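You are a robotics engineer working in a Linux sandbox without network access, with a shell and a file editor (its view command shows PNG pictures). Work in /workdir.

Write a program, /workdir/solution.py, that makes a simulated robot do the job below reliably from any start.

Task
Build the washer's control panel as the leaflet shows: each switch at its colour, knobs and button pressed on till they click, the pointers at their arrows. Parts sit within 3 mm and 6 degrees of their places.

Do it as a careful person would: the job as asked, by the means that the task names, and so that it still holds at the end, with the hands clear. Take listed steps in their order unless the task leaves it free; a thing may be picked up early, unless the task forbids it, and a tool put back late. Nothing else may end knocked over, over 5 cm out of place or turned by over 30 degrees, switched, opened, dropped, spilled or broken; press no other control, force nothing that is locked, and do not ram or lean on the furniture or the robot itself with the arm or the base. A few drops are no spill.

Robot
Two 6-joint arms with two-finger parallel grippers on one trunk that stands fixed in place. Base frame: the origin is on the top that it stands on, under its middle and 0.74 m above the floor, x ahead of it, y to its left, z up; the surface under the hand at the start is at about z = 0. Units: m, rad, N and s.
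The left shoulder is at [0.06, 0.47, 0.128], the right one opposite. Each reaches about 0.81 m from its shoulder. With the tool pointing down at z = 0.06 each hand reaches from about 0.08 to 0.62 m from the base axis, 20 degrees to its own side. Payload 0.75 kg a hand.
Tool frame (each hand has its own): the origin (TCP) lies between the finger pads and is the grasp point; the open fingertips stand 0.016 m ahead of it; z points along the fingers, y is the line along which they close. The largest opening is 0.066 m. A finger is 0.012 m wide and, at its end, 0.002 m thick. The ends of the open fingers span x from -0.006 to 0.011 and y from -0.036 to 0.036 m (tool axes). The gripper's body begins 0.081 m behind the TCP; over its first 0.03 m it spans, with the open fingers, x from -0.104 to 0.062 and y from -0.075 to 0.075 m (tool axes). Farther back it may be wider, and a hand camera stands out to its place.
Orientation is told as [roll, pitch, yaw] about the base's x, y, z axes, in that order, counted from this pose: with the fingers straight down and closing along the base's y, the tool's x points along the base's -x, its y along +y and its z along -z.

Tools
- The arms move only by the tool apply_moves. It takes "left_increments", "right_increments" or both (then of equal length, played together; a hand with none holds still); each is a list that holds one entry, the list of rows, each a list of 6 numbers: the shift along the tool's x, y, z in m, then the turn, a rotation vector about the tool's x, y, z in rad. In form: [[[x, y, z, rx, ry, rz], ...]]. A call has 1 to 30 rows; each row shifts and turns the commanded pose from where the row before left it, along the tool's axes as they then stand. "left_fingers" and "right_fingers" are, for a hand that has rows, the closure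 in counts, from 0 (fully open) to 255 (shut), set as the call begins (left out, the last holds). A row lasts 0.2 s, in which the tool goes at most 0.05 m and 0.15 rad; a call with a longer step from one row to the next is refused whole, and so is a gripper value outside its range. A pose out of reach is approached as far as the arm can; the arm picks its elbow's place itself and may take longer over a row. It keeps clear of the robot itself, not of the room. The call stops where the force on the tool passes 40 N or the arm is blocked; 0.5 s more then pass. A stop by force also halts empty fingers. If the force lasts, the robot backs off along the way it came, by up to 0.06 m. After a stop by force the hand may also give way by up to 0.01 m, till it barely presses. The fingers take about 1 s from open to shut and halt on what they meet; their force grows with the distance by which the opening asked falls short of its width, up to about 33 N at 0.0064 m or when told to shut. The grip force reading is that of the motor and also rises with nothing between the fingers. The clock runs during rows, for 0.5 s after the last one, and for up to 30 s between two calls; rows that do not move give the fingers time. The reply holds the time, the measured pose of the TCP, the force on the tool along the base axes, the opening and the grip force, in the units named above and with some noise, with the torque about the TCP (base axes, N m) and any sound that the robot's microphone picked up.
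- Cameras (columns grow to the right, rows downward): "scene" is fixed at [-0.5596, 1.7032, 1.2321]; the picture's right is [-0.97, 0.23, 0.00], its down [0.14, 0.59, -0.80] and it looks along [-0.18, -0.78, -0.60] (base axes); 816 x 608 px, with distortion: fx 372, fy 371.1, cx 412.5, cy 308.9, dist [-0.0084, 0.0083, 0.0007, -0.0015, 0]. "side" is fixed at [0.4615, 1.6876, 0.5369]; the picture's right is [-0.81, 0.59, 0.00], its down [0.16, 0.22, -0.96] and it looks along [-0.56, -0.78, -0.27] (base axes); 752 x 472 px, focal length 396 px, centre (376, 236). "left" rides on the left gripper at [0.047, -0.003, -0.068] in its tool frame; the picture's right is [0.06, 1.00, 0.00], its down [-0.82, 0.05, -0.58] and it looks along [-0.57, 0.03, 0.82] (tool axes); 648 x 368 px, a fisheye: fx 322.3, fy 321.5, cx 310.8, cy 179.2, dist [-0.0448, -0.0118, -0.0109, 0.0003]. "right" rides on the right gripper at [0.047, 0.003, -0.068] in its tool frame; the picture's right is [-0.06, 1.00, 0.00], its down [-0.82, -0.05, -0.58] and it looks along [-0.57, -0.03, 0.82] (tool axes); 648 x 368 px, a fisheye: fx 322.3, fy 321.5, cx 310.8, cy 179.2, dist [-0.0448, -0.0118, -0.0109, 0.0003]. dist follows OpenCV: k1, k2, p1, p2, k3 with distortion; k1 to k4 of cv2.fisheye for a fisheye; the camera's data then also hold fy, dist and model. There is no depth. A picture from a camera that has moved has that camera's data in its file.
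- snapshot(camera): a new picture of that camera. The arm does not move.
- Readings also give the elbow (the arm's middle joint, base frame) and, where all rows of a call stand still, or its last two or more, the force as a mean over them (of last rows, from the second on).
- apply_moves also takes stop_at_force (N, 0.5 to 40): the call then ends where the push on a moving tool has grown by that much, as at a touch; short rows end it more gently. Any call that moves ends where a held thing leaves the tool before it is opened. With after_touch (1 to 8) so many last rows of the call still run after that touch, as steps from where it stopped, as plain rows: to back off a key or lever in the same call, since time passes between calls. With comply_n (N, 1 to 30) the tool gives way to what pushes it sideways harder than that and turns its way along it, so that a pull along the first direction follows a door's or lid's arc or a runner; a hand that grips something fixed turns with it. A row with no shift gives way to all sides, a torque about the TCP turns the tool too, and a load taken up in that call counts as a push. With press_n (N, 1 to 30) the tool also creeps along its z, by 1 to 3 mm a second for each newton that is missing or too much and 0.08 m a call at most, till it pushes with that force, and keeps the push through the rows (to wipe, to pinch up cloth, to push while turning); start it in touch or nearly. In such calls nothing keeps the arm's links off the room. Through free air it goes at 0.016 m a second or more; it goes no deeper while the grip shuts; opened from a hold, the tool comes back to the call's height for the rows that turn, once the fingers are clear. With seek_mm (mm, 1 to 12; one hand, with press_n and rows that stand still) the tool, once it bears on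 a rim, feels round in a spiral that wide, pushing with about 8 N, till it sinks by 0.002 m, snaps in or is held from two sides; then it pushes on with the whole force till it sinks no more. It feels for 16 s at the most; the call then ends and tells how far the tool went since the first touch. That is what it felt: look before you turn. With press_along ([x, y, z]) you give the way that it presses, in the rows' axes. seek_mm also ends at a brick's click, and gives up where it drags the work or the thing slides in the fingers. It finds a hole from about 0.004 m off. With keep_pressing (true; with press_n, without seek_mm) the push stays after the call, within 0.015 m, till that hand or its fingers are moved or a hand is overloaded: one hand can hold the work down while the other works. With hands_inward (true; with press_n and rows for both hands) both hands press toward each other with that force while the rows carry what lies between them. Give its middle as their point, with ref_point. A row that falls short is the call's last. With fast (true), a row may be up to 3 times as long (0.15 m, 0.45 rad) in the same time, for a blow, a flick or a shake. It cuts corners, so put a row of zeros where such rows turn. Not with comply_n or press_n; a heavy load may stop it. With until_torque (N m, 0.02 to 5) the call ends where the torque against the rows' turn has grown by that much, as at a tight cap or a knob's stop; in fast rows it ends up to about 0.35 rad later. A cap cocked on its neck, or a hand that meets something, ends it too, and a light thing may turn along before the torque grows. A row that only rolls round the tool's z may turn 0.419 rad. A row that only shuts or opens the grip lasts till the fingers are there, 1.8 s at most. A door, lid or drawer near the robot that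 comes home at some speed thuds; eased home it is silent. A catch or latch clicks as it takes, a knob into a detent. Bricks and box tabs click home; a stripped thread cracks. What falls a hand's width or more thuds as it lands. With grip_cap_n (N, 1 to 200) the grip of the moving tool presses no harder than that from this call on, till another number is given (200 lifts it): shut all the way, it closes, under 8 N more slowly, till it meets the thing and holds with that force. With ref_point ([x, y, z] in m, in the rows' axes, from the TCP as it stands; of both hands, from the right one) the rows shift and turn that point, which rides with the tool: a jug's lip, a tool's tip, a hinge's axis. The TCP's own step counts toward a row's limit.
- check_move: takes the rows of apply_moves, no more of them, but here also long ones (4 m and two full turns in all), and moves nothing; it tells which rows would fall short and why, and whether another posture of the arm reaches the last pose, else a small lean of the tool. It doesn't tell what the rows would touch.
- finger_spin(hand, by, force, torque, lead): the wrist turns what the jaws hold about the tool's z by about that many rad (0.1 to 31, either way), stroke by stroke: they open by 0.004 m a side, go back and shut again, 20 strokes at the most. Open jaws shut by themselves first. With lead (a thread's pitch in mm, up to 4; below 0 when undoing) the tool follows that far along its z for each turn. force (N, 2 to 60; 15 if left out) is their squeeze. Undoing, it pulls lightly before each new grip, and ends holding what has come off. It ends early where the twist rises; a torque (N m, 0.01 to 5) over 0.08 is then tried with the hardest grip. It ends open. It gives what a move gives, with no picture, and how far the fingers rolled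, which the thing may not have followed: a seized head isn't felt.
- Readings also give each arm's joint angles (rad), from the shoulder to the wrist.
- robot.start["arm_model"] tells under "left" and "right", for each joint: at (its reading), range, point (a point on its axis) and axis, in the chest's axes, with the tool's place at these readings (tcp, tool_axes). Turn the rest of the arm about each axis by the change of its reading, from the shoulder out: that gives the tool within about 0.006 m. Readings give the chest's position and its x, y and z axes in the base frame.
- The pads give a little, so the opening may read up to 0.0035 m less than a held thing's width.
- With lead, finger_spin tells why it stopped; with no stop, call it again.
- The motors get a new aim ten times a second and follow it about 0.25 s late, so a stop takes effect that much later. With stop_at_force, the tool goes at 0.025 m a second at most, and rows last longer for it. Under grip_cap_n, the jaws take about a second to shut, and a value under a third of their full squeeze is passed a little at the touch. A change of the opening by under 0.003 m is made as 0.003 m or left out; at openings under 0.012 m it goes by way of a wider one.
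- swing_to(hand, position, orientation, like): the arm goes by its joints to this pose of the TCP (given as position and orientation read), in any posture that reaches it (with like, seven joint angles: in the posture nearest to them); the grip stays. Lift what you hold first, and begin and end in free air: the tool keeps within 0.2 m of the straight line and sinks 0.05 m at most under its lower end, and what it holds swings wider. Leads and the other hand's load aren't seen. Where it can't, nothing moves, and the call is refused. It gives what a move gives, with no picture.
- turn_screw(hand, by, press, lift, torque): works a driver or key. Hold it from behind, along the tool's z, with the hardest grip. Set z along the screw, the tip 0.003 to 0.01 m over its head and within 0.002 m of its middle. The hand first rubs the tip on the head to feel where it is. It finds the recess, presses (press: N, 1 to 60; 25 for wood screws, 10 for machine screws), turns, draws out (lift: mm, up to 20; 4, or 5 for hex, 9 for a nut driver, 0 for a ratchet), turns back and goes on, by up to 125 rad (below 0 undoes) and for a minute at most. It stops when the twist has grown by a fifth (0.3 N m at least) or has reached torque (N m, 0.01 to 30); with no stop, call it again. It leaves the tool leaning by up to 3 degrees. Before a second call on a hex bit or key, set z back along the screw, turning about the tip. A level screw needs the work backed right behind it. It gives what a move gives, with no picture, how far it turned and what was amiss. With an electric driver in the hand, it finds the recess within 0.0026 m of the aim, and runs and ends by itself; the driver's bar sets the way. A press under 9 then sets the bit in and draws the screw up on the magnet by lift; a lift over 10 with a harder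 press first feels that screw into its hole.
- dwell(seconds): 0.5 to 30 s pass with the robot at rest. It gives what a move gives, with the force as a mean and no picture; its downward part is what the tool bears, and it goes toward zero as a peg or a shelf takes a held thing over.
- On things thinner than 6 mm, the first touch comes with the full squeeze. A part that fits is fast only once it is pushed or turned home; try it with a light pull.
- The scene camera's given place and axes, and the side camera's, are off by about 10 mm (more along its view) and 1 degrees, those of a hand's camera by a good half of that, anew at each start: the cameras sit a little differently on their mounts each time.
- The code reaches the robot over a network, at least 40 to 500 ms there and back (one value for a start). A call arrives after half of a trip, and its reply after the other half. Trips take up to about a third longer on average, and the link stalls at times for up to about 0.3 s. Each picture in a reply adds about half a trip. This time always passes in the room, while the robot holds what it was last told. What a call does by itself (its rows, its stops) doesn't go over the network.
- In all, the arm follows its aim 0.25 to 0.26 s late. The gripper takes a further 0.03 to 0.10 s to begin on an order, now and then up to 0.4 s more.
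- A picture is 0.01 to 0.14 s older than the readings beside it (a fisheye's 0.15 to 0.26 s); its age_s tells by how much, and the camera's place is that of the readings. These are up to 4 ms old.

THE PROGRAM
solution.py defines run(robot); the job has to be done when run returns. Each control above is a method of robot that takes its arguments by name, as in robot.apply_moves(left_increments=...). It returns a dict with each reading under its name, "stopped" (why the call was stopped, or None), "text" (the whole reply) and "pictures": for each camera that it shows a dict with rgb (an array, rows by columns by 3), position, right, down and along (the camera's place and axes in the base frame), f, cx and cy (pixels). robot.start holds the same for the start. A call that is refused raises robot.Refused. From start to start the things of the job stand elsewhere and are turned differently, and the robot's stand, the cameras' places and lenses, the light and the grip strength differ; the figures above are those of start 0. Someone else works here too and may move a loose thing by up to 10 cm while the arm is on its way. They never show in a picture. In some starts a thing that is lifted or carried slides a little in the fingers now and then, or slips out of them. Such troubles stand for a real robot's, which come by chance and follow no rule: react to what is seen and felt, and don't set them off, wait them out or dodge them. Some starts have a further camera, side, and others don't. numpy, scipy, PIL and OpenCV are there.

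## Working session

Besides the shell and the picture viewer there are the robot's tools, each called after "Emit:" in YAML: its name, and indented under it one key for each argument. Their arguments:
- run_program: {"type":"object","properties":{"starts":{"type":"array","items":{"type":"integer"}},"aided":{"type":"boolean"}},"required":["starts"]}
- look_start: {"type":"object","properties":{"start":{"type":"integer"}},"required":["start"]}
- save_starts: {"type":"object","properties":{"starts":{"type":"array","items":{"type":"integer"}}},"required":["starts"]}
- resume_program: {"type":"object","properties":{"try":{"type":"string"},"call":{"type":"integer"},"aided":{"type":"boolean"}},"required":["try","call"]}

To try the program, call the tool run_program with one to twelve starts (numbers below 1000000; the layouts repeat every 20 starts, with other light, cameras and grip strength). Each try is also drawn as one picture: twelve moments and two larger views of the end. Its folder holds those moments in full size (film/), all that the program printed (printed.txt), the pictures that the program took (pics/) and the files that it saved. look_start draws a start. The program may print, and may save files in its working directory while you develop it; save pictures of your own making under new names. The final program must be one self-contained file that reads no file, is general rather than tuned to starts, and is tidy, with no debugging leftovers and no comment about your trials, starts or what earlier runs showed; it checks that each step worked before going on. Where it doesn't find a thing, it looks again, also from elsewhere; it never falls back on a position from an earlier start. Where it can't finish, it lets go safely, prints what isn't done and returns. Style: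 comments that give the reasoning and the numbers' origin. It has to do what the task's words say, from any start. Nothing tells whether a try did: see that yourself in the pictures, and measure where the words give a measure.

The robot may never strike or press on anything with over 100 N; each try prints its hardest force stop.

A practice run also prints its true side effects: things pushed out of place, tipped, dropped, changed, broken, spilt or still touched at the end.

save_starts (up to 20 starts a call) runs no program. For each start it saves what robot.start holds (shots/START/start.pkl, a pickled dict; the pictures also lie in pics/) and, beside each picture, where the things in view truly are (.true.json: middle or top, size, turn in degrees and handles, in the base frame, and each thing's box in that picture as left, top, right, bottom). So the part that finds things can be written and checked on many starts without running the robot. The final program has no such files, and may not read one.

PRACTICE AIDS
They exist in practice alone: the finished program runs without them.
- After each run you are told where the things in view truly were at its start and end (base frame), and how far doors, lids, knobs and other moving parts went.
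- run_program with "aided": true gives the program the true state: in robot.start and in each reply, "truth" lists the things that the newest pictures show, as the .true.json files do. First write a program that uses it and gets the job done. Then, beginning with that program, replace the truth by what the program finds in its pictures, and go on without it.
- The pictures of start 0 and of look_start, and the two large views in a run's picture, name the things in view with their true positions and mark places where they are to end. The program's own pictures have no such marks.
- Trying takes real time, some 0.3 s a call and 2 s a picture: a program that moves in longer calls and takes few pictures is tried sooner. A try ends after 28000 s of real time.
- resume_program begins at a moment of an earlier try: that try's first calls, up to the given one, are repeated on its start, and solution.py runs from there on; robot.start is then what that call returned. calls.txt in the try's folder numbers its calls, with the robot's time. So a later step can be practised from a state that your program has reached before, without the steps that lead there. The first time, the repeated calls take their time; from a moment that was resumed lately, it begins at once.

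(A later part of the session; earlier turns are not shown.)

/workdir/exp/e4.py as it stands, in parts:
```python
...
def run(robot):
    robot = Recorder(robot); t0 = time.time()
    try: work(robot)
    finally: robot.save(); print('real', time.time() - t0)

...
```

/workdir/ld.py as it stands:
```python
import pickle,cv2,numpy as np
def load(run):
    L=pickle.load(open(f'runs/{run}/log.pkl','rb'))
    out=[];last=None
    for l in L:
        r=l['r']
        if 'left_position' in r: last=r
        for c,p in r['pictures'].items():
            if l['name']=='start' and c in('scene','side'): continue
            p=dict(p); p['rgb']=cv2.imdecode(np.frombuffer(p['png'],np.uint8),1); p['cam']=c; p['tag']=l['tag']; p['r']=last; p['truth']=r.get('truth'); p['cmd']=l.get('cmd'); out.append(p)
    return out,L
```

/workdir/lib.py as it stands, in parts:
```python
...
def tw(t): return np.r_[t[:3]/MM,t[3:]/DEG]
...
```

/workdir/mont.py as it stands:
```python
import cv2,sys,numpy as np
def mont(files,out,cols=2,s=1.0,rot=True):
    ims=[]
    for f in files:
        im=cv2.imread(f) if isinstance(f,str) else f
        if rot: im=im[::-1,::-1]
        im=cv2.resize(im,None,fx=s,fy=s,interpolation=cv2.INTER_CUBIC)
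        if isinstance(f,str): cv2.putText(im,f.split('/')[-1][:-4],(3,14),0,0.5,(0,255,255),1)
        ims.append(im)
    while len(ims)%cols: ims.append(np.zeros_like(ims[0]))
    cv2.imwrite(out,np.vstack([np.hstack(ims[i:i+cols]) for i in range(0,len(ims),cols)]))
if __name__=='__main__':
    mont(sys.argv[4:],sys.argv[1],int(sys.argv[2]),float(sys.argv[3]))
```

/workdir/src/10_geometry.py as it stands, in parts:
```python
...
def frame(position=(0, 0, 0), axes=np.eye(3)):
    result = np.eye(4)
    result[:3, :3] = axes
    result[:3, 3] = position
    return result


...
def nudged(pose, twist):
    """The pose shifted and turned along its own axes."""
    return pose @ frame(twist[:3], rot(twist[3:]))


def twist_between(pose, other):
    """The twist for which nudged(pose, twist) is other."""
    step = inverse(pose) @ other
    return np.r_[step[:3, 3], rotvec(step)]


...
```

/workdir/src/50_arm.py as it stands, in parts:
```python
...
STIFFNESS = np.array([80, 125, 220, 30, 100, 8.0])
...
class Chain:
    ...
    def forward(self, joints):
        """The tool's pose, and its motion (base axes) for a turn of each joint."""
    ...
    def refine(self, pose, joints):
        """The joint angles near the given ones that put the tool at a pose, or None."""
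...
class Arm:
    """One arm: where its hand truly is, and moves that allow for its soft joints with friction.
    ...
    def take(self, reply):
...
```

View /workdir/v/a.png

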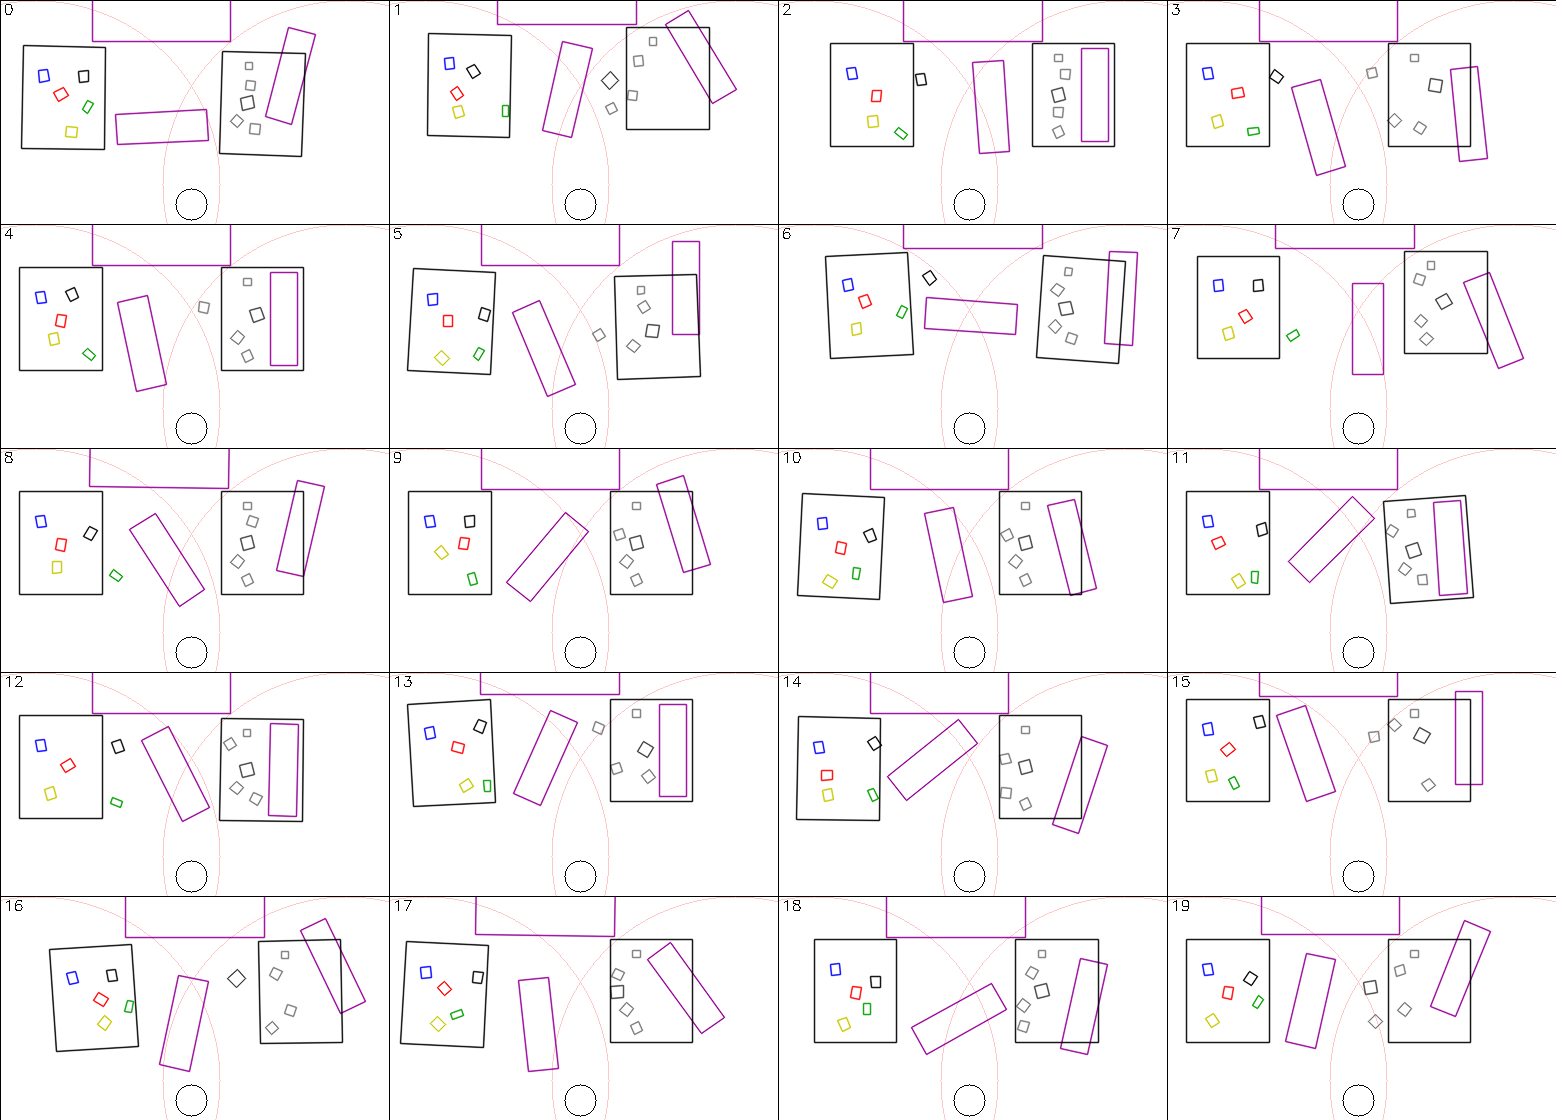

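```bash
cd /workdir && cat > an10.py <<'E'
from lib import *
class R0:
    def __init__(s,start): s.start=start
import sys
L=pickle.load(open('runs/005_start56/log.pkl','rb'))
h=sys.argv[1]; a=Arm(R0(L[0]['r']),h); cmd=a.command.copy()
prev=None
for i,e in enumerate(L):
    if e['name']!='apply_moves' or h+'_increments' not in e['kw']: continue
    rows=np.array(e['kw'][h+'_increments'][0])
    for r in rows: cmd=nudged(cmd,r)
    q0=a.joints; a.take(e['r'])
    qc=a.chain.refine(cmd,a.joints)
    if int(sys.argv[2])<=i<=int(sys.argv[3]):
        aim=a.chain.forward(a.joints+a.wound)[0]
        print(i,len(rows),'dq',(a.joints-q0)*1e3,'wound',a.wound*1e3,'cmd-q',(qc-a.joints)*1e3 if qc is not None else None)
    if i==int(sys.argv[2])-1 or i==int(sys.argv[2]): cmd=a.chain.forward(a.joints+a.wound)[0]
E
python3 - <<'E'
import subprocess
print(subprocess.run('python3 an10.py right 305 326',shell=True,capture_output=True,text=True).stdout.replace('  ',' ').replace('  ',' '))
print(subprocess.run('python3 an10.py left 72 90',shell=True,capture_output=True,text=True).stdout.replace('  ',' ').replace('  ',' '))
E
```

```text
305 20 dq [ 651.09 833.4 -1122.53  7.14 309.98 565.63] wound [ 2.59 10.61 -7.22 1.78 2.3 4.05] cmd-q [ -2.6 7.26 -16.65 13.86 2.54 2.32]
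306 5 dq [ -7.75 15.84 45.91 9.67 -67.5 -1.82] wound [-1.91 15.18 7.36 2.68 -2.65 -4.55] cmd-q [ 0.37 4.74 19.23 -1.04 -12.09 -2.12]
308 3 dq [ -3.03 -1.58 74.75 8.53 -89.38 2.37] wound [ -5.24 -18.28 6.3 2.3 -2.7 7.79] cmd-q [ 0.28 -27.57 10.97 -0.67 -6.73 6.49]
309 3 dq [ 5.7 0.01 -11.13 -0.11 3.71 6. ] wound [ 4.47 -20.23 -3.89 -0.89 -2.6 1.35] cmd-q [ 3.77 -29.88 5.09 -1.45 -2.58 -1.28]
310 3 dq [-4.03 -0.99 12.16 -1.85 -7.92 -4.15] wound [ -2.29 -18.75 6.88 -1.84 -2.53 -3.59] cmd-q [ -2.19 -29.85 9.36 2.5 1.26 -4.69]
311 3 dq [ 0.22 -0.38 -2.25 4.92 7.75 -0.4 ] wound [ -0.5 -25.02 -8.42 2.49 2.5 2.48] cmd-q [ 0.79 -30.77 -6.63 2.42 3.9 -1.04]
312 3 dq [-0.23 -0.93 -8.41 -6.99 0.27 -0.58] wound [ 1.93 -17.25 -7.59 -1.45 -2.25 2.95] cmd-q [ 0.72 -27.19 0.16 2.25 -3.51 -0.61]
313 8 dq [ -0.45 -0.63 19.49 6.44 -19.86 0.61] wound [-2.22 10. 9.1 2.61 -2.2 3.28] cmd-q [ 0.77 0.93 4.66 3.55 6.26 -1.25]
314 3 dq [ 0.43 3.72 -13.12 -1.14 11.66 -3.46] wound [ 1.93 9.72 -8.41 1.93 2.67 1.35] cmd-q [ 3.84 2.3 2.15 -2.1 -1.45 -1.64]
315 5 dq [ 1.49 -0.05 19.18 -2.64 -23.27 0.53] wound [-3.36 14.91 7.79 0.67 -2.48 -5.78] cmd-q [ 0.91 6.03 9.97 -1.53 1.18 1.99]
316 3 dq [ 0.16 0.81 6.71 -0.24 -4.07 7.96] wound [-0.68 10.86 6.75 1.08 -2.81 7.67] cmd-q [-1.76 7.42 6.35 3.31 -0.45 0.41]
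317 3 dq [-0.07 4.54 -0.13 0.09 -4.4 -0.39] wound [-1.46 15.45 4.17 1.96 -2.98 2.64] cmd-q [ -4.29 8.79 7.71 5.88 -3.92 -11.84]
318 3 dq [ -4.07 1.7 -1.48 9.78 -1.01 -14.84] wound [-5.78 35.8 0.62 2.74 -1.68 -3.82] cmd-q [-2.26 18.07 2.16 -3.31 0.63 -3.73]
319 5 dq [ 5.05 2.17 -1.72 -12.61 0.85 6.56] wound [ 2.61 50.97 16.26 1.61 -2.6 3.02] cmd-q [ 2.62 21.69 20.33 -3.41 0.88 1.71]
320 4 dq [-0.17 -0.74 1.34 -0.01 -1.71 1.72] wound [-7.37 43.46 21.89 4.12 -1.38 8.03] cmd-q [-5.16 8.8 26.35 -0.33 -1.12 1.35]
321 6 dq [ 0.33 -2.16 6.95 0.02 -5.99 2.94] wound [-7.72 68.56 30.5 1.11 -3.25 1.2 ] cmd-q [-4.6 32.66 26.11 -2.65 3.11 -4.94]
322 5 dq [-0.61 0.14 0.18 2.17 -0.08 -3.23] wound [-10.01 90.9 22.55 -0.49 1.39 2.36] cmd-q [-3.02 55.72 12.96 -6.33 11. -7.65]
323 5 dq [ 2.62 17.08 -7.5 -6.58 7.47 -2.09] wound [-8.82 94.04 22.93 2.8 1.39 1.2 ] cmd-q [-2.96 54.29 21.07 -2.84 6.6 -2.41]
324 4 dq [ 0.56 1.17 19.39 0.49 -23.54 -1.02] wound [-9.36 91.36 38.75 2.87 -3.08 0.31] cmd-q [-3.19 44.22 35.51 -5.06 4.42 0.99]
325 9 dq [ 2.64 -12.43 -2.44 -5.09 5.82 -0.53] wound [ 2.15 -25.95 -7.  2.34 -0.09 -1.08] cmd-q [ 4. -33.29 -3.27 -1.74 1.89 -1.32]

73 5 dq [ 0.05 0.85 0.56 0.21 -0.43 -0.1 ] wound [ 0.51 13.79 5.88 -1.14 0.92 1.77] cmd-q [ 0.79 10.87 5.72 -1.94 -0.26 -3.74]
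74 9 dq [ 0.71 -114.8 -91.64 -2.43 198.16 0.78] wound [ 0.47 -19.75 -7.1 -3.03 -0.03 -2.26] cmd-q [ 4.25 -22.23 -8.99 -4.96 9.42 -2.59]
76 15 dq [ 610. 393.13 -555.55 -53.32 148.39 936.07] wound [ 0.08 9.79 -7.84 -2.84 2.88 -3.11] cmd-q [ 1.91 2.47 -1.06 7.47 -0.96 -8.74]
77 6 dq [ -1.31 48.36 64.02 0.82 -119.53 -1.51] wound [-1.98 14.11 6.92 3.08 -2.88 5.63] cmd-q [ -4.29 0.64 16.42 16.71 -5.41 -10.72]
79 3 dq [ -0.82 11.76 6.23 -4.76 -12.08 12.57] wound [-0.22 13.82 6.57 -3.16 -2.99 -0.35] cmd-q [ 3.83 1.36 17.83 8.19 -8.69 -5.67]
80 3 dq [ 4.85 -0.09 2.37 0.01 -2.18 4.89] wound [ 4.22 7.12 2.36 -3.81 1.01 -1.42] cmd-q [ 2.55 -4.9 17.49 12.25 -8.53 -6.85]
81 3 dq [-6.32 1.19 3.12 5.9 -3.76 -1.87] wound [-2.71 7.15 6.25 2.01 -2.87 4.29] cmd-q [-0.63 -4.9 14.89 9.34 -7.23 -9.68]
82 4 dq [ 4.82 1.98 4.96 -9.49 -10.31 0.26] wound [ 2. 12.06 4.06 -2.41 0.12 -3.76] cmd-q [ 2.99 0.97 13.76 10.62 -4.08 -9.74]
83 3 dq [-5. 3. -1.07 6.53 -4.44 0.08] wound [-2.87 15.69 2.36 2.13 -3.18 5.75] cmd-q [ 0.75 3.07 9.77 11.8 -6.77 -5.75]
84 4 dq [ 4.5 5.15 4.86 -7.74 -5.73 0.27] wound [ 1.45 13.54 4.54 -1.97 -2.56 -0.38] cmd-q [ 4.87 1.66 15.11 11.86 -8.47 -6.3 ]
85 3 dq [-0.41 2.62 0.73 3.52 -5. 2.04] wound [-4.27 31.6 12.79 -1.16 -3.86 12.39] cmd-q [ -1.27 3.95 19.03 16.23 -12.49 -5.51]
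86 3 dq [-0.63 -0.84 1.78 1.02 -2.78 -3.07] wound [-0.33 48.78 21.64 -3.82 -4.15 6.17] cmd-q [ -0.57 9.92 19.83 17.39 -11.81 -13.88]
87 5 dq [-1.73 -0.95 0.43 4.56 -0.82 -6.87] wound [ 6.28 -15.59 -6.24 2.76 2.16 7.02] cmd-q [ 1.86 -34.77 1.7 14.88 -6.95 -10.85]
88 5 dq [-0.06 -0.44 0.37 0. 0.07 -0.06] wound [-0.1 -0.33 -1.32 -1.06 1.96 2.07] cmd-q [ 1.92 -34.33 1.33 14.88 -7.02 -10.78]
89 8 dq [ 0.32 -77.57 -74.29 8.28 129.13 -12.21] wound [ 1.52 -24.75 -8.05 -2.73 2.86 1.85] cmd-q [ -2. -38.53 0.09 12.85 3.55 -12.67]
90 5 dq [-0.15 0.18 -0.99 0.01 0.81 -0.16] wound [-0.53 0.4 -2.07 -0.23 2.04 3.42] cmd-q [ -1.85 -38.71 1.08 12.84 2.75 -12.5 ]
```

```bash
cd /workdir && cat > an11.py <<'E'
from lib import *
class R0:
    def __init__(s,start): s.start=start
D=[]
for st in (16,36,56):
  L=pickle.load(open(f'runs/005_start{st}/log.pkl','rb'))
  for h in('left','right'):
    a=Arm(R0(L[0]['r']),h); cmd=a.command.copy(); fing=0; t0=0
    for i,e in enumerate(L):
        if e['name']!='apply_moves' or h+'_increments' not in e['kw']: continue
        rows=np.array(e['kw'][h+'_increments'][0]); q0=a.joints; w0=a.wound.copy()
        c0=a.chain.forward(q0+w0)[0]; c=c0
        for r in rows: c=nudged(c,r)
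        a.take(e['r']); qc=a.chain.refine(c,a.joints); f=e['kw'][h+'_fingers']
        if qc is not None: D.append(dict(st=st,h=h,i=i,n=len(rows),dc=qc-q0-w0,dq=a.joints-q0,t0=w0*STIFFNESS,t1=a.wound*STIFFNESS,df=f-fing,stop=bool(e['r']['stopped']),dt=e['r']['time_s']-t0,rows=rows,q=a.joints,len=np.linalg.norm(rows[:,:3].sum(0)),res=twist_between(c,a.chain.forward(a.joints+a.wound)[0])))
        fing=f; t0=e['r']['time_s']
pickle.dump(D,open('an11.pkl','wb'))
for name,sel in (('small',lambda d:0<d['len']<0.02 and d['df']==0 and not d['stop']),('zero',lambda d:d['len']==0 and d['df']>=0),('open',lambda d:d['len']==0 and d['df']<0),('big',lambda d:d['len']>0.05 and d['df']==0 and not d['stop'])):
    S=[d for d in D if sel(d)]; print(name,len(S),'res mean',tw(np.mean([d['res'] for d in S],0)),'sd',tw(np.std([d['res'] for d in S],0)))
    for j in range(6):
        A=np.array([[d['dc'][j],-d['dq'][j],d['t0'][j],1] for d in S]); y=np.array([d['t1'][j] for d in S])
        x=np.linalg.lstsq(A,y,rcond=None)[0]; print('  j',j,x,'res',np.std(y-A@x),'mrad',np.std(y-A@x)/STIFFNESS[j]*1e3)
E
python3 an11.py
```

```text
small 479 res mean [ 0.18  0.14  1.22 -0.04  0.1   0.  ] sd [1.66 1.66 6.28 0.5  0.7  0.42]
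  j 0 [87.46 69.9   0.93  0.  ] res 0.23721330550728664 mrad 2.965166318841083
  j 1 [128.58 124.84   1.     0.27] res 1.320889236091737 mrad 10.567113888733896
  j 2 [161.5  142.94   0.86   0.24] res 1.5150871887717279 mrad 6.886759948962399
  j 3 [9.49 2.55 0.56 0.02] res 0.08935763699620539 mrad 2.978587899873513
  j 4 [ 8.49  2.81  0.26 -0.06] res 0.25059653907448703 mrad 2.5059653907448705
  j 5 [2.09 1.13 0.01 0.  ] res 0.03837447960503481 mrad 4.796809950629351
zero 66 res mean [ 0.24  0.22  0.75 -0.02  0.04 -0.03] sd [1.07 0.86 2.26 0.26 0.34 0.49]
  j 0 [-1842010.81      -38.66        0.49       -0.04] res 0.12304407378233392 mrad 1.538050922279174
  j 1 [-2008314.52        9.41        1.04        0.3 ] res 0.5321180272419578 mrad 4.256944217935662
  j 2 [39339.95   -14.28     0.79     0.28] res 0.6328280705116647 mrad 2.876491229598476
  j 3 [-211244.57      -8.92       0.41       0.02] res 0.058333416598199024 mrad 1.9444472199399674
  j 4 [-93522.85    -24.52      0.31     -0.01] res 0.15479810749500386 mrad 1.5479810749500387
  j 5 [134514.95      0.1      -0.01      0.01] res 0.03709208049166921 mrad 4.636510061458652
open 66 res mean [ 0.15  0.53  1.88 -0.27  0.13 -0.02] sd [0.92 1.29 4.7  0.56 0.32 0.33]
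  j 0 [-1897082.35       37.74        0.68       -0.03] res 0.16838158811959275 mrad 2.1047698514949094
  j 1 [480824.98   -123.3       0.61     -0.  ] res 0.9171097183212741 mrad 7.336877746570193
  j 2 [-47295.96    -82.21      0.3      -0.11] res 0.6131955033665247 mrad 2.787252288029658
  j 3 [-851885.19     -12.94       0.15      -0.  ] res 0.05447456188453735 mrad 1.8158187294845782
  j 4 [6172.65  -21.4     0.14   -0.04] res 0.19385164807813726 mrad 1.9385164807813726
  j 5 [105481.74     -1.43     -0.04      0.  ] res 0.024497839428309427 mrad 3.0622299285386783
big 304 res mean [-0.17 -0.22 -1.81  0.12 -0.24  0.01] sd [ 2.4   2.29 10.31  0.61  1.27  0.46]
  j 0 [ 9.78  9.58 -0.23  0.01] res 0.21286704176033053 mrad 2.6608380220041314
  j 1 [79.49 77.87  0.29 -0.59] res 1.2894142626610179 mrad 10.315314101288143
  j 2 [78.05 76.57  0.12 -0.25] res 1.0740998776655104 mrad 4.882272171206866
  j 3 [ 1.66  0.85 -0.04  0.01] res 0.08084156176764472 mrad 2.6947187255881575
  j 4 [2.73 2.04 0.06 0.07] res 0.1438006951720925 mrad 1.438006951720925
  j 5 [ 1.21  1.2  -0.08 -0.  ] res 0.03283944973846528 mrad 4.1049312173081605
```

```bash
cd /workdir && python3 - <<'E'
import pickle,numpy as np
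D=pickle.load(open('an11.pkl','rb'))
K=np.array([80,125,220])
for d in D:
    if d['st']==16 and (d['h']=='right' and 236<=d['i']<=292):
        print(d['i'],'%2d'%d['n'],'%4.1f'%d['dt'],'%4d'%d['df'],' | '.join('%7.1f %7.1f t %5.1f r %5.1f'%(d['dc'][j]*1e3,d['dq'][j]*1e3,d['t1'][j]/K[j]*1e3,((d['t1'][j]-d['t0'][j])/K[j]-d['dc'][j]+d['dq'][j])*1e3) for j in (0,1,2)),' res',(d['res'][:3]*1e3).round(1))
E
```

```text
236  5  2.1    0     2.6    -1.4 t  -1.1 r  -2.8 |   -36.0   -36.8 t -23.0 r  -2.0 |   -58.9   -56.1 t -11.0 r   1.6  res [-0.6  0.2 -0.3]
237 30  6.7    0  1240.6  1242.2 t  -1.3 r   1.3 |   777.8   763.4 t   8.5 r  17.0 | -1150.5 -1152.8 t  -5.7 r   2.9  res [-2.4 -1.9 10.4]
238  3  1.3    0    -8.0    -3.7 t  -0.9 r   4.7 |   -41.5     2.4 t -27.5 r   7.9 |   102.4    88.7 t   2.3 r  -5.6  res [2.4 0.9 2.8]
240  5  2.1    0    -8.6    -8.9 t  -3.1 r  -2.5 |    51.1    -1.9 t  10.3 r -15.2 |   -17.7     8.1 t  -5.4 r  18.1  res [-0.3 -2.4 -3.2]
241  3  1.3    0     7.1     4.0 t   4.2 r   4.2 |     5.6     3.6 t  10.3 r  -2.0 |    -9.5    -4.4 t  -6.2 r   4.3  res [1.8 0.3 0.3]
242  3  1.3    0    -9.2    -4.7 t  -2.0 r  -1.7 |     3.4     6.1 t   8.8 r   1.2 |    -6.3   -11.2 t  -7.3 r  -5.9  res [-1.9  0.4 -1.1]
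243  4  1.5    0     7.1     2.4 t   2.1 r  -0.6 |   -27.9     2.2 t  -7.5 r  13.7 |    15.9    -7.7 t  -4.0 r -20.4  res [0.1 0.8 1.6]
244  3  1.3    0    -6.0    -0.0 t  -4.6 r  -0.7 |    -8.4    -2.5 t -10.7 r   2.8 |    12.5    10.5 t   5.7 r   7.6  res [ 0.4 -0.3  3.8]
245  6  1.9    0     0.6    -0.4 t  -6.9 r  -3.3 |    17.5    -0.4 t   7.7 r   0.5 |    11.4    20.5 t   7.1 r  10.6  res [-2.1 -0.7  3.4]
246  3  1.3    0     3.6     0.3 t  -4.7 r  -1.1 |     6.7    -1.4 t   1.6 r -14.2 |   -13.1    -0.1 t  -4.9 r   0.9  res [-0.4  0.5 -7.7]
247  5  1.7    0     0.5     1.4 t  -2.6 r   2.9 |     8.9     2.4 t  22.9 r  14.8 |    19.6    -1.5 t   8.4 r  -7.7  res [ 0.6 -0.2  6.1]
248  3  1.3    0    -2.2     0.5 t  -8.4 r  -3.1 |    -4.5    -2.5 t  20.4 r  -0.4 |    11.0     6.0 t   9.3 r  -4.2  res [ 0.1  0.  -1.6]
249  3  1.3    0     1.4     1.0 t  -5.9 r   2.1 |    -0.7     2.0 t  33.2 r  15.4 |    11.3     6.0 t  16.1 r   1.6  res [-1.5 -1.4  9.1]
250  3  1.3    0    -0.7    -1.2 t  -2.9 r   2.5 |    -8.4     0.0 t   9.9 r -14.9 |     7.5    11.6 t   6.9 r  -5.0  res [ 0.3  1.1 -9.8]
251  4  1.5    0    -1.9    -2.3 t  -0.6 r   1.9 |     6.5    -2.3 t  30.1 r  11.4 |    10.2    12.3 t  14.9 r  10.1  res [ 1.7 -2.3  9.4]
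252  3  1.3    0     1.0    -0.2 t   0.4 r  -0.3 |     8.7     0.2 t  37.4 r  -1.1 |    -8.1    -0.1 t  13.0 r   6.1  res [ 0.4 -0.9  1.2]
254  5  2.0    0    -0.0     0.0 t   4.4 r   4.1 |   -40.0    -0.2 t -13.1 r -10.7 |   -10.0    -0.7 t  -1.6 r  -5.3  res [ 3.2  1.9 -7.5]
255  4  1.7  -70     0.0    -0.0 t   1.1 r  -3.4 |    -0.0     1.5 t -16.2 r  -1.6 |     0.0    -5.3 t  -5.3 r  -9.1  res [-2.   1.6 -3.7]
256  8  2.3    0    -1.8    -2.4 t  -1.3 r  -3.0 |    -7.7    -6.4 t -18.8 r  -1.3 |  -166.4  -168.3 t  -8.0 r  -4.5  res [-0.8  0.2 -2.2]
257  5  2.3 -185    -0.0    -1.3 t  -3.7 r  -3.7 |    -0.0    -5.0 t -22.8 r  -9.0 |     0.0    13.3 t   0.8 r  22.0  res [-2.2 -0.1  1.4]
259  3  1.7    0     1.7    -0.6 t  -3.0 r  -1.5 |    -2.5    -0.3 t -23.7 r   1.3 |    60.4    57.8 t   2.4 r  -1.0  res [-0.8 -0.2  0.4]
260 13  3.4    0  -271.8  -268.3 t   0.3 r   6.8 |  -918.9  -943.4 t -12.4 r -13.3 |  1503.1  1506.7 t   6.3 r   7.5  res [ 2.8  1.3 -1.8]
262  4  2.2   90     0.0     0.5 t   0.7 r   0.9 |    -0.0    -5.5 t -13.2 r  -6.3 |     0.0     6.5 t   7.4 r   7.6  res [1.3 1.1 0.1]
263  8  2.3    0    -5.8    -2.9 t  -1.8 r   0.4 |   130.2   103.6 t  10.0 r  -3.3 |    74.3    66.2 t   7.3 r  -8.3  res [-1.6  0.1 -2.7]
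264  3  1.3    0     2.0     0.6 t   2.7 r   3.2 |     4.2     4.0 t  11.7 r   1.5 |     2.5     1.3 t   7.9 r  -0.6  res [0.  0.1 0.3]
265  3  1.3    0    -4.5    -0.5 t   1.3 r   2.6 |     0.8     2.4 t  10.4 r   0.3 |     1.4     1.1 t   6.7 r  -1.5  res [-0.2  0.6 -0.2]
267  6  2.6  165     0.0    -1.3 t   0.2 r  -2.5 |    -0.0    -0.1 t  17.0 r   6.4 |     0.0     1.1 t   8.8 r   3.2  res [ 1.9 -0.8  2.5]
268  9  2.5    0     3.9     1.0 t  -0.6 r  -3.7 |  -162.7  -137.4 t -17.3 r  -9.0 |  -113.5   -93.8 t  -9.4 r   1.6  res [-1.5 -0.  -2.2]
270  6  2.3    0    -1.2     0.3 t  -1.1 r   1.1 |   -56.5   -56.6 t -17.0 r   0.3 |   -72.7   -74.8 t  -9.5 r  -2.2  res [-0.1 -0.9 -0.5]
271 18  4.3    0   483.6   481.5 t  -0.3 r  -1.3 |   881.9   867.1 t   9.5 r  11.7 | -1182.5 -1198.7 t  -7.0 r -13.7  res [-0.5 -2.2  2.1]
272  4  1.5    0    -6.1    -4.8 t  -2.9 r  -1.4 |   -27.6     1.6 t  -5.6 r  14.0 |    92.1    73.0 t   6.1 r  -6.0  res [-0.4  1.   5.6]
274  4  1.9    0     7.7     2.5 t   4.4 r   2.2 |   -15.2    -4.1 t -22.5 r  -5.8 |    77.5    85.2 t   6.0 r   7.5  res [ 1.1  1.1 -0.8]
275  3  1.3    0    -5.9     0.2 t  -1.4 r   0.3 |    -0.7    -1.9 t -24.3 r  -3.0 |   -17.2     2.4 t  -7.2 r   6.4  res [ 0.2 -0.7  0.3]
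276  3  1.3    0    -1.2    -1.3 t  -1.5 r  -0.2 |     1.5    -1.7 t -24.3 r  -3.2 |    -4.7    -8.5 t  -9.2 r  -5.7  res [-1.5  0.9 -3.4]
277  7  2.2    0     4.6    -0.0 t   2.0 r  -1.1 |    21.7     0.7 t   0.3 r   3.6 |    22.5     6.6 t   2.9 r  -3.9  res [ 0.1 -1.4  0.7]
278  5  1.8    0     0.6     3.3 t   1.3 r   1.9 |    13.3     1.1 t  11.9 r  -0.6 |     9.1     5.3 t   3.3 r  -3.5  res [-0.4 -0.1 -1.3]
279  4  1.5    0    -6.8    -3.8 t  -2.5 r  -0.8 |     2.3    -0.3 t  44.4 r  29.9 |     9.2     1.6 t  20.3 r   9.4  res [ 5.5  0.6 18.2]
280  5  1.7    0     7.1     2.1 t   4.4 r   2.0 |   -15.0    -4.7 t  24.0 r -10.1 |     0.7    11.5 t  15.6 r   6.1  res [-0.4  1.1 -3.5]
281  3  1.3    0    -8.0    -1.0 t  -7.8 r  -5.2 |     1.4     0.3 t  26.3 r   1.2 |     0.4     1.4 t  17.3 r   2.7  res [ 0.1 -2.4  1.4]
282  4  1.5    0     6.3    -0.4 t   0.4 r   1.5 |     5.1    -0.4 t   9.8 r -22.1 |   -27.8   -20.5 t  -8.1 r -18.1  res [ -4.1   0.4 -17. ]
283  5  1.7    0     1.7     0.2 t   1.6 r  -0.3 |    20.6    16.3 t  16.5 r   2.4 |     0.5    -0.3 t  -1.9 r   5.5  res [-0.5  0.4  2.9]
284  5  1.8    0    -0.3     0.5 t   1.2 r   0.4 |    -1.8    -3.9 t  46.3 r  27.7 |    37.5    10.4 t  25.3 r   0.1  res [ 2.8  0.6 14.4]
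285  4  1.5    0    -1.8     0.8 t  -0.3 r   1.1 |     2.6    -3.3 t  49.4 r  -2.8 |     7.6     6.5 t  27.3 r   0.9  res [-0.3  0.4 -1.2]
286  8  2.3    0    -3.7     1.6 t -10.8 r  -5.3 |    41.5     5.4 t  86.5 r   1.0 |     5.4    14.8 t  29.7 r  11.8  res [ 1.3 -4.   3.9]
287  5  1.7    0     2.8    -1.4 t  -3.1 r   3.6 |    20.8    16.5 t 108.0 r  17.3 |     0.3    -3.2 t  29.9 r  -3.2  res [3.3 1.9 8. ]
288  3  1.3    0    -0.9    -0.2 t  -1.4 r   2.4 |   -16.3   -11.6 t 124.4 r  21.0 |    27.9    21.2 t  47.2 r  10.5  res [ 4.5  0.4 13.8]
289 10  2.7    0     2.7     0.4 t   3.0 r   2.0 |  -115.4   -26.8 t -32.2 r -68.1 |   -45.4    -7.4 t -11.0 r -20.2  res [ -9.7   1.8 -42. ]
291  3  1.7    0    -1.7    -0.2 t   4.3 r   2.8 |     7.8    -0.7 t -25.2 r  -1.4 |     1.4    -1.9 t   1.4 r   9.0  res [0.7 1.5 1.9]
292  6  2.1 -150    -0.0     0.1 t   0.6 r  -3.5 |    -0.0    -1.8 t -22.7 r   0.7 |     0.0     0.6 t   3.2 r   2.4  res [ 0.5 -1.6  1. ]
```

```bash
cd /workdir && ls runs; cat exp/e2.py; cat exp/base.py | head -40; cat an7.py; sed -n 1,30p exp/e3.py
```

```text
002_start0
003_start0
003_start4
003_start9
004_start1
004_start16
004_start3
004_start6
005_start16
005_start36
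005_start56
def run(robot):
    b=Bot(robot); t0=time.time()
    print(type(robot.start['truth']))
    c=thing(robot.start,'panel chassis'); cx,cy,_=c['centre']
    b.go('right',[0.3,-0.28,0.2],[0,0,0])
    P=np.array([cx,cy,0.09]); yaw=-40
    b.go('left',P+[0,0,0.05],[0,0,yaw]); b.go('left',P,[0,0,yaw]); b.snap('left')
    for ax in range(3):
        for k,d in enumerate([2,4,6,8,10,12,14,16,14,12,10,8,6,4,2,0,-2,-4,-6,-8,-6,-4,-2,0]):
            b.go('left',P+np.eye(3)[ax]*d*1e-3,[0,0,yaw],tag=f'ax{ax} {d}')
            if k%4==3: b.snap('left')
    for i in range(3):
        b.r=robot.dwell(seconds=2); b.rec('dwell',{},b.r)
    for ya in (-150,-100,-50,0,50):
        for pit,z in ((0,0.075),(25,0.13),(-20,0.075)):
            b.go('left',[cx,cy,z],[0,pit,ya],tag='view'); b.snap('left','view')
    for f in (60,120,180,255,0):
        b.go('left',[cx,cy,0.1],[0,0,50],still=7,left_fingers=f); b.snap('left',f'fing{f}'); print(f,b.r['left_gripper_width'],b.r['left_gripper_force'])
    b.save(); print('real',time.time()-t0)
import numpy as np, pickle, time, cv2
from scipy.spatial.transform import Rotation as Rot
R0=np.diag([-1.,1,-1])
def pose(r,h):
    return np.array(r[h+'_position']), Rot.from_euler('xyz',r[h+'_orientation']).as_matrix()@R0
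def ori(rpy): return Rot.from_euler('xyz',np.radians(rpy)).as_matrix()@R0
class Bot:
    def __init__(s,robot):
        s.robot=robot; s.r=robot.start; s.log=[]
        s.cmd={h:pose(s.r,h) for h in('left','right')}
        s.rec('start',{},robot.start)
    def rec(s,name,kw,r,tag=''):
        d={k:v for k,v in r.items() if k!='pictures'}
        d['pictures']={c:{**{k:v for k,v in p.items() if k!='rgb'},'png':cv2.imencode('.png',np.ascontiguousarray(p['rgb']))[1].tobytes()} for c,p in r.get('pictures',{}).items()}
        s.log.append(dict(name=name,kw=kw,r=d,cmd=dict(s.cmd),tag=tag))
    def go(s,h,p,R,still=2,step=0.03,tag='',**kw):
        if np.shape(R)==(3,): R=ori(R)
        p0,Ra=s.cmd[h]; p=np.array(p,float)
        rv=Rot.from_matrix(Ra.T@R).as_rotvec()
        n=int(max(1,np.ceil(np.linalg.norm(p-p0)/step),np.ceil(np.linalg.norm(rv)/0.12)))
        rows=[];Rc=Ra
        for i in range(n):
            rows.append(list(Rc.T@(p-p0)/n)+list(rv/n)); Rc=Rc@Rot.from_rotvec(rv/n).as_matrix()
        rows+= [[0]*6]*still
        for i in range(0,len(rows),30):
            s.r=s.robot.apply_moves(**{h+'_increments':[[[float(x) for x in r] for r in rows[i:i+30]]]},**kw)
        s.cmd[h]=(p,R); s.rec('move',dict(h=h,**kw),s.r,tag)
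        if s.r['stopped']: print('stopped',s.r['stopped'])
    def snap(s,c,tag=''):
        r=s.robot.snapshot(camera=c); s.rec('snap',dict(c=c),r,tag); return r
    def save(s): pickle.dump(s.log,open('log.pkl','wb'))
def thing(r,name): return [t for t in r['truth']['things'] if t['name']==name][0] if isinstance(r['truth'],dict) else [t for t in r['truth'] if t['name']==name][0]
from lib import *
np.set_printoptions(precision=2,suppress=True,linewidth=220)
for st in (1,3,6,16):
    L=pickle.load(open(f'runs/004_start{st}/log.pkl','rb'))
    for i,l in enumerate(L):
        r=l['r']
        if l['name']=='apply_moves' and (r['stopped'] or (i>len(L)-13 and st==3)):
            h='left' if 'left_increments' in l['kw'] else 'right'
            print(st,i,h,r['time_s'],r[h+'_position'],r[h+'_orientation'],r[h+'_joint angles'],r[h+'_wrist_force'],r[h+'_torque'],r[h+'_elbow'],r[h+'_gripper_width'],r[h+'_gripper_force'],r['stopped'])
print(L[-2]['r']['text'])

def view(target, az, el, dist):
    """Tool pose whose camera looks at target, heading az, el below level."""
    R = rot(Z * az) @ rot(Y * (el - 55 * DEG)) @ DOWN
    along = R @ [-0.57, 0, 0.82]
    return frame(np.array(target) - dist * along - R @ [0.047, 0, -0.068], R)

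def run(robot):
    robot = Recorder(robot); t0 = time.time()
    try: work(robot)
    finally: robot.save(); print('real', time.time() - t0)

def work(robot):
    A = {s: Arm(robot, s) for s in ('left', 'right')}
    T = robot.start
    rng = np.random.default_rng(int(T['left_position'][0] * 1e4))
    def snap(a, tag):
        robot.tag = tag; robot.snapshot(camera=a.side); robot.tag = ''
    def look(a, target, az, el, dist, tag):
        for k in range(12):
            p = view(target, az + (k + 1) // 2 * (-1) ** k * 25 * DEG, el * DEG, dist)
            w = carry(p, WRIST); c = carry(p, [0.06, 0, -0.09])
            if a.reaches(p, 0.01) and p[2, 3] > 0.075 and max(w[0], c[0]) < 0.5 and min(np.hypot(*w[:2]), np.hypot(*c[:2])) > 0.17: break
        else: print('no view', tag); return
        ok = a.move(p)
        print(a.side, tag, ok or a.reply['stopped'], tw(a.error(p)), (a.chain.refine(a.command, a.joints) - a.joints - a.wound) * 1e3)
        snap(a, tag)
    park = {'left': frame([0.25, 0.4, 0.22], DOWN), 'right': frame([0.25, -0.4, 0.22], DOWN)}
    ch = truthT(things(T, 'chassis')[0])
    A['right'].move(park['right'])
```

```bash
cd /workdir && cat > an12.py <<'E'
from lib import *
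class R0:
    def __init__(s,start): s.start=start
L=pickle.load(open('runs/003_start0/log.pkl','rb'))
a=Arm(R0(L[0]['r']),'left')
for i,e in enumerate(L[:95]):
    if e['name'] not in('move','dwell'): continue
    if 'left_position' not in e['r']: continue
    q0=a.joints; a.take(e['r']); c=frame(*e['cmd']['left']); qc=a.chain.refine(c,a.joints)
    if e['tag'].startswith('ax2') or e['tag'].startswith('ax1') or e['name']=='dwell':
        print('%-8s'%e['tag'],' | '.join('%6.1f %6.1f %6.1f'%((a.joints-q0)[j]*1e3,a.wound[j]*1e3,(qc-a.joints-a.wound)[j]*1e3) for j in (0,1,2,4)),(a.tool[:3,3]-c[:3,3])*1e3)
E
python3 an12.py
```

```text
ax1 2       0.1   -3.4   -2.7 |   -0.8   -6.6   -5.0 |    0.5    0.6    5.0 |   -1.5   -0.6   -1.8 [-0.9 -1.3 -3.3]
ax1 4      -3.2   -4.0   -0.9 |   -0.8  -10.0   -6.3 |    1.6    6.6    5.6 |    1.0   -1.6   -4.5 [-0.1 -2.2 -3.4]
ax1 6      -1.0   -3.2   -2.6 |   -1.1  -14.8   -5.9 |   11.2    7.2    2.1 |   -0.7   -2.9   -5.2 [-0.9 -0.9 -6. ]
ax1 8      -1.4   -3.0   -3.5 |   -0.6  -19.4   -6.2 |    9.0    7.0    1.5 |   -3.9   -2.9   -4.0 [-1.2 -0.8 -8.2]
ax1 10     -2.6   -4.9   -1.0 |   -0.6  -20.2  -10.3 |    2.8    7.1    6.7 |   -0.4   -3.0   -6.1 [-0.7 -1.7 -8.7]
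ax1 12     -1.9   -4.7   -1.4 |   -9.1  -20.5   -6.3 |   10.7    7.1    4.0 |   -3.5   -3.1   -5.2 [-0.8 -1.2 -7.9]
ax1 14     -3.2   -4.7   -0.3 |   -6.9  -20.1   -5.3 |   10.0    6.9    2.3 |   -3.9   -3.4   -3.5 [-0.8 -0.9 -7.8]
ax1 16      0.4   -4.9   -2.7 |   -4.0  -20.8   -6.0 |    4.6    6.9    5.7 |    0.3   -2.9   -6.9 [-1.2 -1.6 -7.4]
ax1 14     -1.0   -3.2   -1.2 |   -1.3  -18.1   -1.9 |    1.6    4.2   -1.2 |   -2.0   -3.2   -2.0 [-1.1  0.5 -7.3]
ax1 12     -0.1   -0.9   -1.3 |    0.0  -13.7   -0.9 |   -1.1   -3.6   -0.4 |    1.1   -0.7   -3.0 [-1.   2.4 -7. ]
ax1 10      1.3    4.6   -6.1 |   -0.6   -6.9   -1.7 |   -6.5   -8.1    2.6 |   -0.5    1.0   -1.6 [-0.5  2.2 -5. ]
ax1 8       1.4    5.0   -5.7 |   -0.6   -2.4   -0.1 |   -5.7   -8.7    0.8 |   -1.8    2.0    1.8 [ 0.2  2.1 -3.2]
ax1 6       1.4    3.7   -3.7 |    0.6    2.8   -0.5 |  -10.7   -8.5    3.1 |    3.9    2.9   -0.3 [ 0.5  1.4 -0.5]
ax1 4       3.3    4.5   -5.9 |   -0.8    6.6    2.0 |   -7.8   -9.2    3.4 |    3.2    2.9   -0.8 [0.1 1.2 2. ]
ax1 2       0.1    4.9   -4.2 |    2.6    9.8    1.8 |   -6.4   -8.4    0.8 |    1.1    3.0    0.8 [0.6 1.6 2.7]
ax1 0       2.7    3.1   -3.2 |    6.0   11.1    0.1 |   -9.3   -8.2    1.5 |    3.3    3.1    0.1 [0.4 1.3 2.8]
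ax1 -2      1.3    4.8   -4.2 |    5.9    9.7    1.1 |   -6.0   -8.8   -0.2 |    0.1    3.0    3.0 [0.6 1.6 2. ]
ax1 -4      1.7    4.1   -3.2 |    6.8    9.6   -0.1 |  -11.0   -8.8    2.3 |    4.1    3.2    1.5 [0.9 1.2 2.2]
ax1 -6      0.5    3.9   -1.5 |    5.6    9.5    0.1 |   -9.1   -9.0    3.1 |    3.5    3.2    0.8 [1.5 1.4 2.4]
ax1 -8      2.3    4.1   -2.2 |    6.3    9.0   -0.1 |  -10.9   -8.5    5.0 |    4.6    3.1   -0.8 [1.5 1.  2.8]
ax1 -6      0.4    0.2   -0.6 |    0.4    6.1   -3.3 |   -0.7    0.3    5.4 |    0.2    1.0   -1.8 [ 1.4 -1.2  2.8]
ax1 -4     -0.5   -1.2   -0.7 |   -0.4    1.5   -3.9 |    4.5    6.7    2.9 |    0.4   -2.0   -2.1 [ 1.  -1.8  1.7]
ax1 -2      0.4   -1.7   -2.5 |    1.1   -2.1   -6.9 |    8.3    7.2    2.5 |   -1.4   -3.3   -2.3 [-0.  -1.7 -1.1]
ax1 0       0.0   -4.5   -1.7 |   -1.8   -7.5   -5.3 |   12.4    6.7   -1.1 |   -7.1   -2.9    1.6 [-0.9 -1.5 -3.8]
ax2 2      -0.6   -2.6   -3.0 |    0.5  -13.4   -2.3 |   -0.8    0.1    2.8 |    2.1    2.6    0.1 [-0.9 -1.3 -5.8]
ax2 4       0.1   -1.2   -4.6 |   -0.4  -17.0   -0.7 |   -0.1   -3.9    3.2 |    5.4    3.1    0.1 [-1.2 -0.3 -7.6]
ax2 6      -0.4   -3.0   -2.4 |   -1.1  -16.4   -2.5 |   -0.8   -8.5    5.0 |    7.2    3.0   -1.0 [-1.6  0.8 -8.9]
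ax2 8      -0.1   -1.8   -3.5 |   -0.3  -17.0   -3.9 |   -2.4   -8.9    4.1 |    6.2    3.1   -1.4 [ -1.7   1.3 -10.1]
ax2 10     -0.4   -4.0   -0.8 |   -0.2  -18.4   -4.5 |   -3.6   -9.0    4.0 |    5.6    3.0   -0.9 [ -1.7   1.3 -11. ]
ax2 12      0.1   -4.7   -0.3 |   -1.0  -20.5   -3.6 |   -3.4   -9.1    3.7 |    5.3    2.9   -0.2 [ -1.4   1.4 -11.6]
ax2 14     -0.9   -2.6   -1.5 |   -0.4  -25.3   -0.7 |   -4.8   -9.5    5.1 |    8.3    3.3   -2.8 [ -1.6   1.5 -12.1]
ax2 16      0.5   -4.2   -0.4 |   -0.9  -24.2   -3.0 |   -2.5   -9.5    3.7 |    4.3    3.0   -0.7 [ -1.5   1.6 -13. ]
ax2 14     -0.7   -4.5    0.6 |   -0.9  -18.1   -6.1 |   -0.9   -3.5    2.5 |   -0.9   -1.6   -1.3 [ -1.2   1.2 -10.4]
ax2 12     -0.1   -1.7   -2.1 |   -1.5  -15.2   -5.3 |    1.1    2.7   -0.9 |   -7.2   -3.0    1.3 [-0.6  0.2 -8.1]
ax2 10     -0.9   -2.0   -0.9 |    0.2  -12.5   -6.0 |    2.5    6.6   -3.5 |   -5.4   -2.7    0.3 [-0.3  0.  -6.9]
ax2 8       0.6   -1.0   -2.5 |   -0.8  -10.8   -4.6 |    3.0    6.7   -2.9 |   -5.8   -3.2    0.6 [-0.1 -0.2 -5.4]
ax2 6      -0.1   -3.3   -0.0 |   -0.1   -8.0   -5.0 |    2.3    6.7   -1.5 |   -4.8   -3.6   -0.2 [-0.1 -0.5 -4. ]
ax2 4      -0.1   -2.8   -0.5 |   -0.5   -5.6   -4.6 |    3.2    7.1   -1.3 |   -7.6   -3.0    0.9 [ 0.4 -0.9 -2.7]
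ax2 2      -0.6   -3.9    1.3 |    1.0   -2.0   -6.9 |   -0.1    7.4    2.1 |   -2.7   -3.0   -2.4 [ 0.6 -1.4 -1.1]
ax2 0       0.2   -1.1   -1.8 |   -1.2   -2.0   -3.4 |    7.6    6.3   -0.8 |   -6.3   -3.5   -1.5 [ 0.1 -0.5 -0.7]
ax2 -2     -0.3   -2.2   -0.4 |   -1.0    0.9   -2.8 |    2.2    6.9   -0.1 |   -5.7   -2.6   -2.6 [ 0.4 -0.9  1.1]
ax2 -4      0.4   -3.1    0.1 |   -0.1    4.2   -3.6 |    1.9    7.2    1.2 |   -5.0   -3.1   -3.1 [ 0.5 -1.3  2.6]
ax2 -6      0.0   -2.5   -0.5 |    1.3    5.5   -3.7 |    5.9    7.5   -1.6 |   -7.2   -3.1   -1.8 [ 0.3 -0.9  2.4]
ax2 -8     -0.6   -0.8   -1.6 |    0.3    7.9   -3.8 |    2.5    7.4   -0.5 |   -7.2   -3.1   -0.6 [ 0.8 -1.4  3.6]
ax2 -6      0.0   -1.4   -1.0 |   -0.3    2.7   -0.8 |    1.5   -1.2    3.1 |   -1.2    2.8    0.7 [ 0.7 -1.2  1.3]
ax2 -4      0.3   -0.6   -2.1 |   -0.2   -1.2    0.8 |   -0.7   -4.1    3.3 |    6.8    3.7   -1.0 [ 0.2 -0.2 -0.4]
ax2 -2     -0.1    1.2   -3.9 |    0.0   -1.1   -1.8 |   -0.8   -7.9    4.4 |    7.0    3.2   -1.6 [-0.4  0.8 -2.2]
ax2 0      -0.3   -2.6    0.2 |    0.7   -2.8   -3.3 |   -5.3   -9.0    7.3 |    8.2    3.1   -3.8 [-0.2  0.9 -3. ]
```

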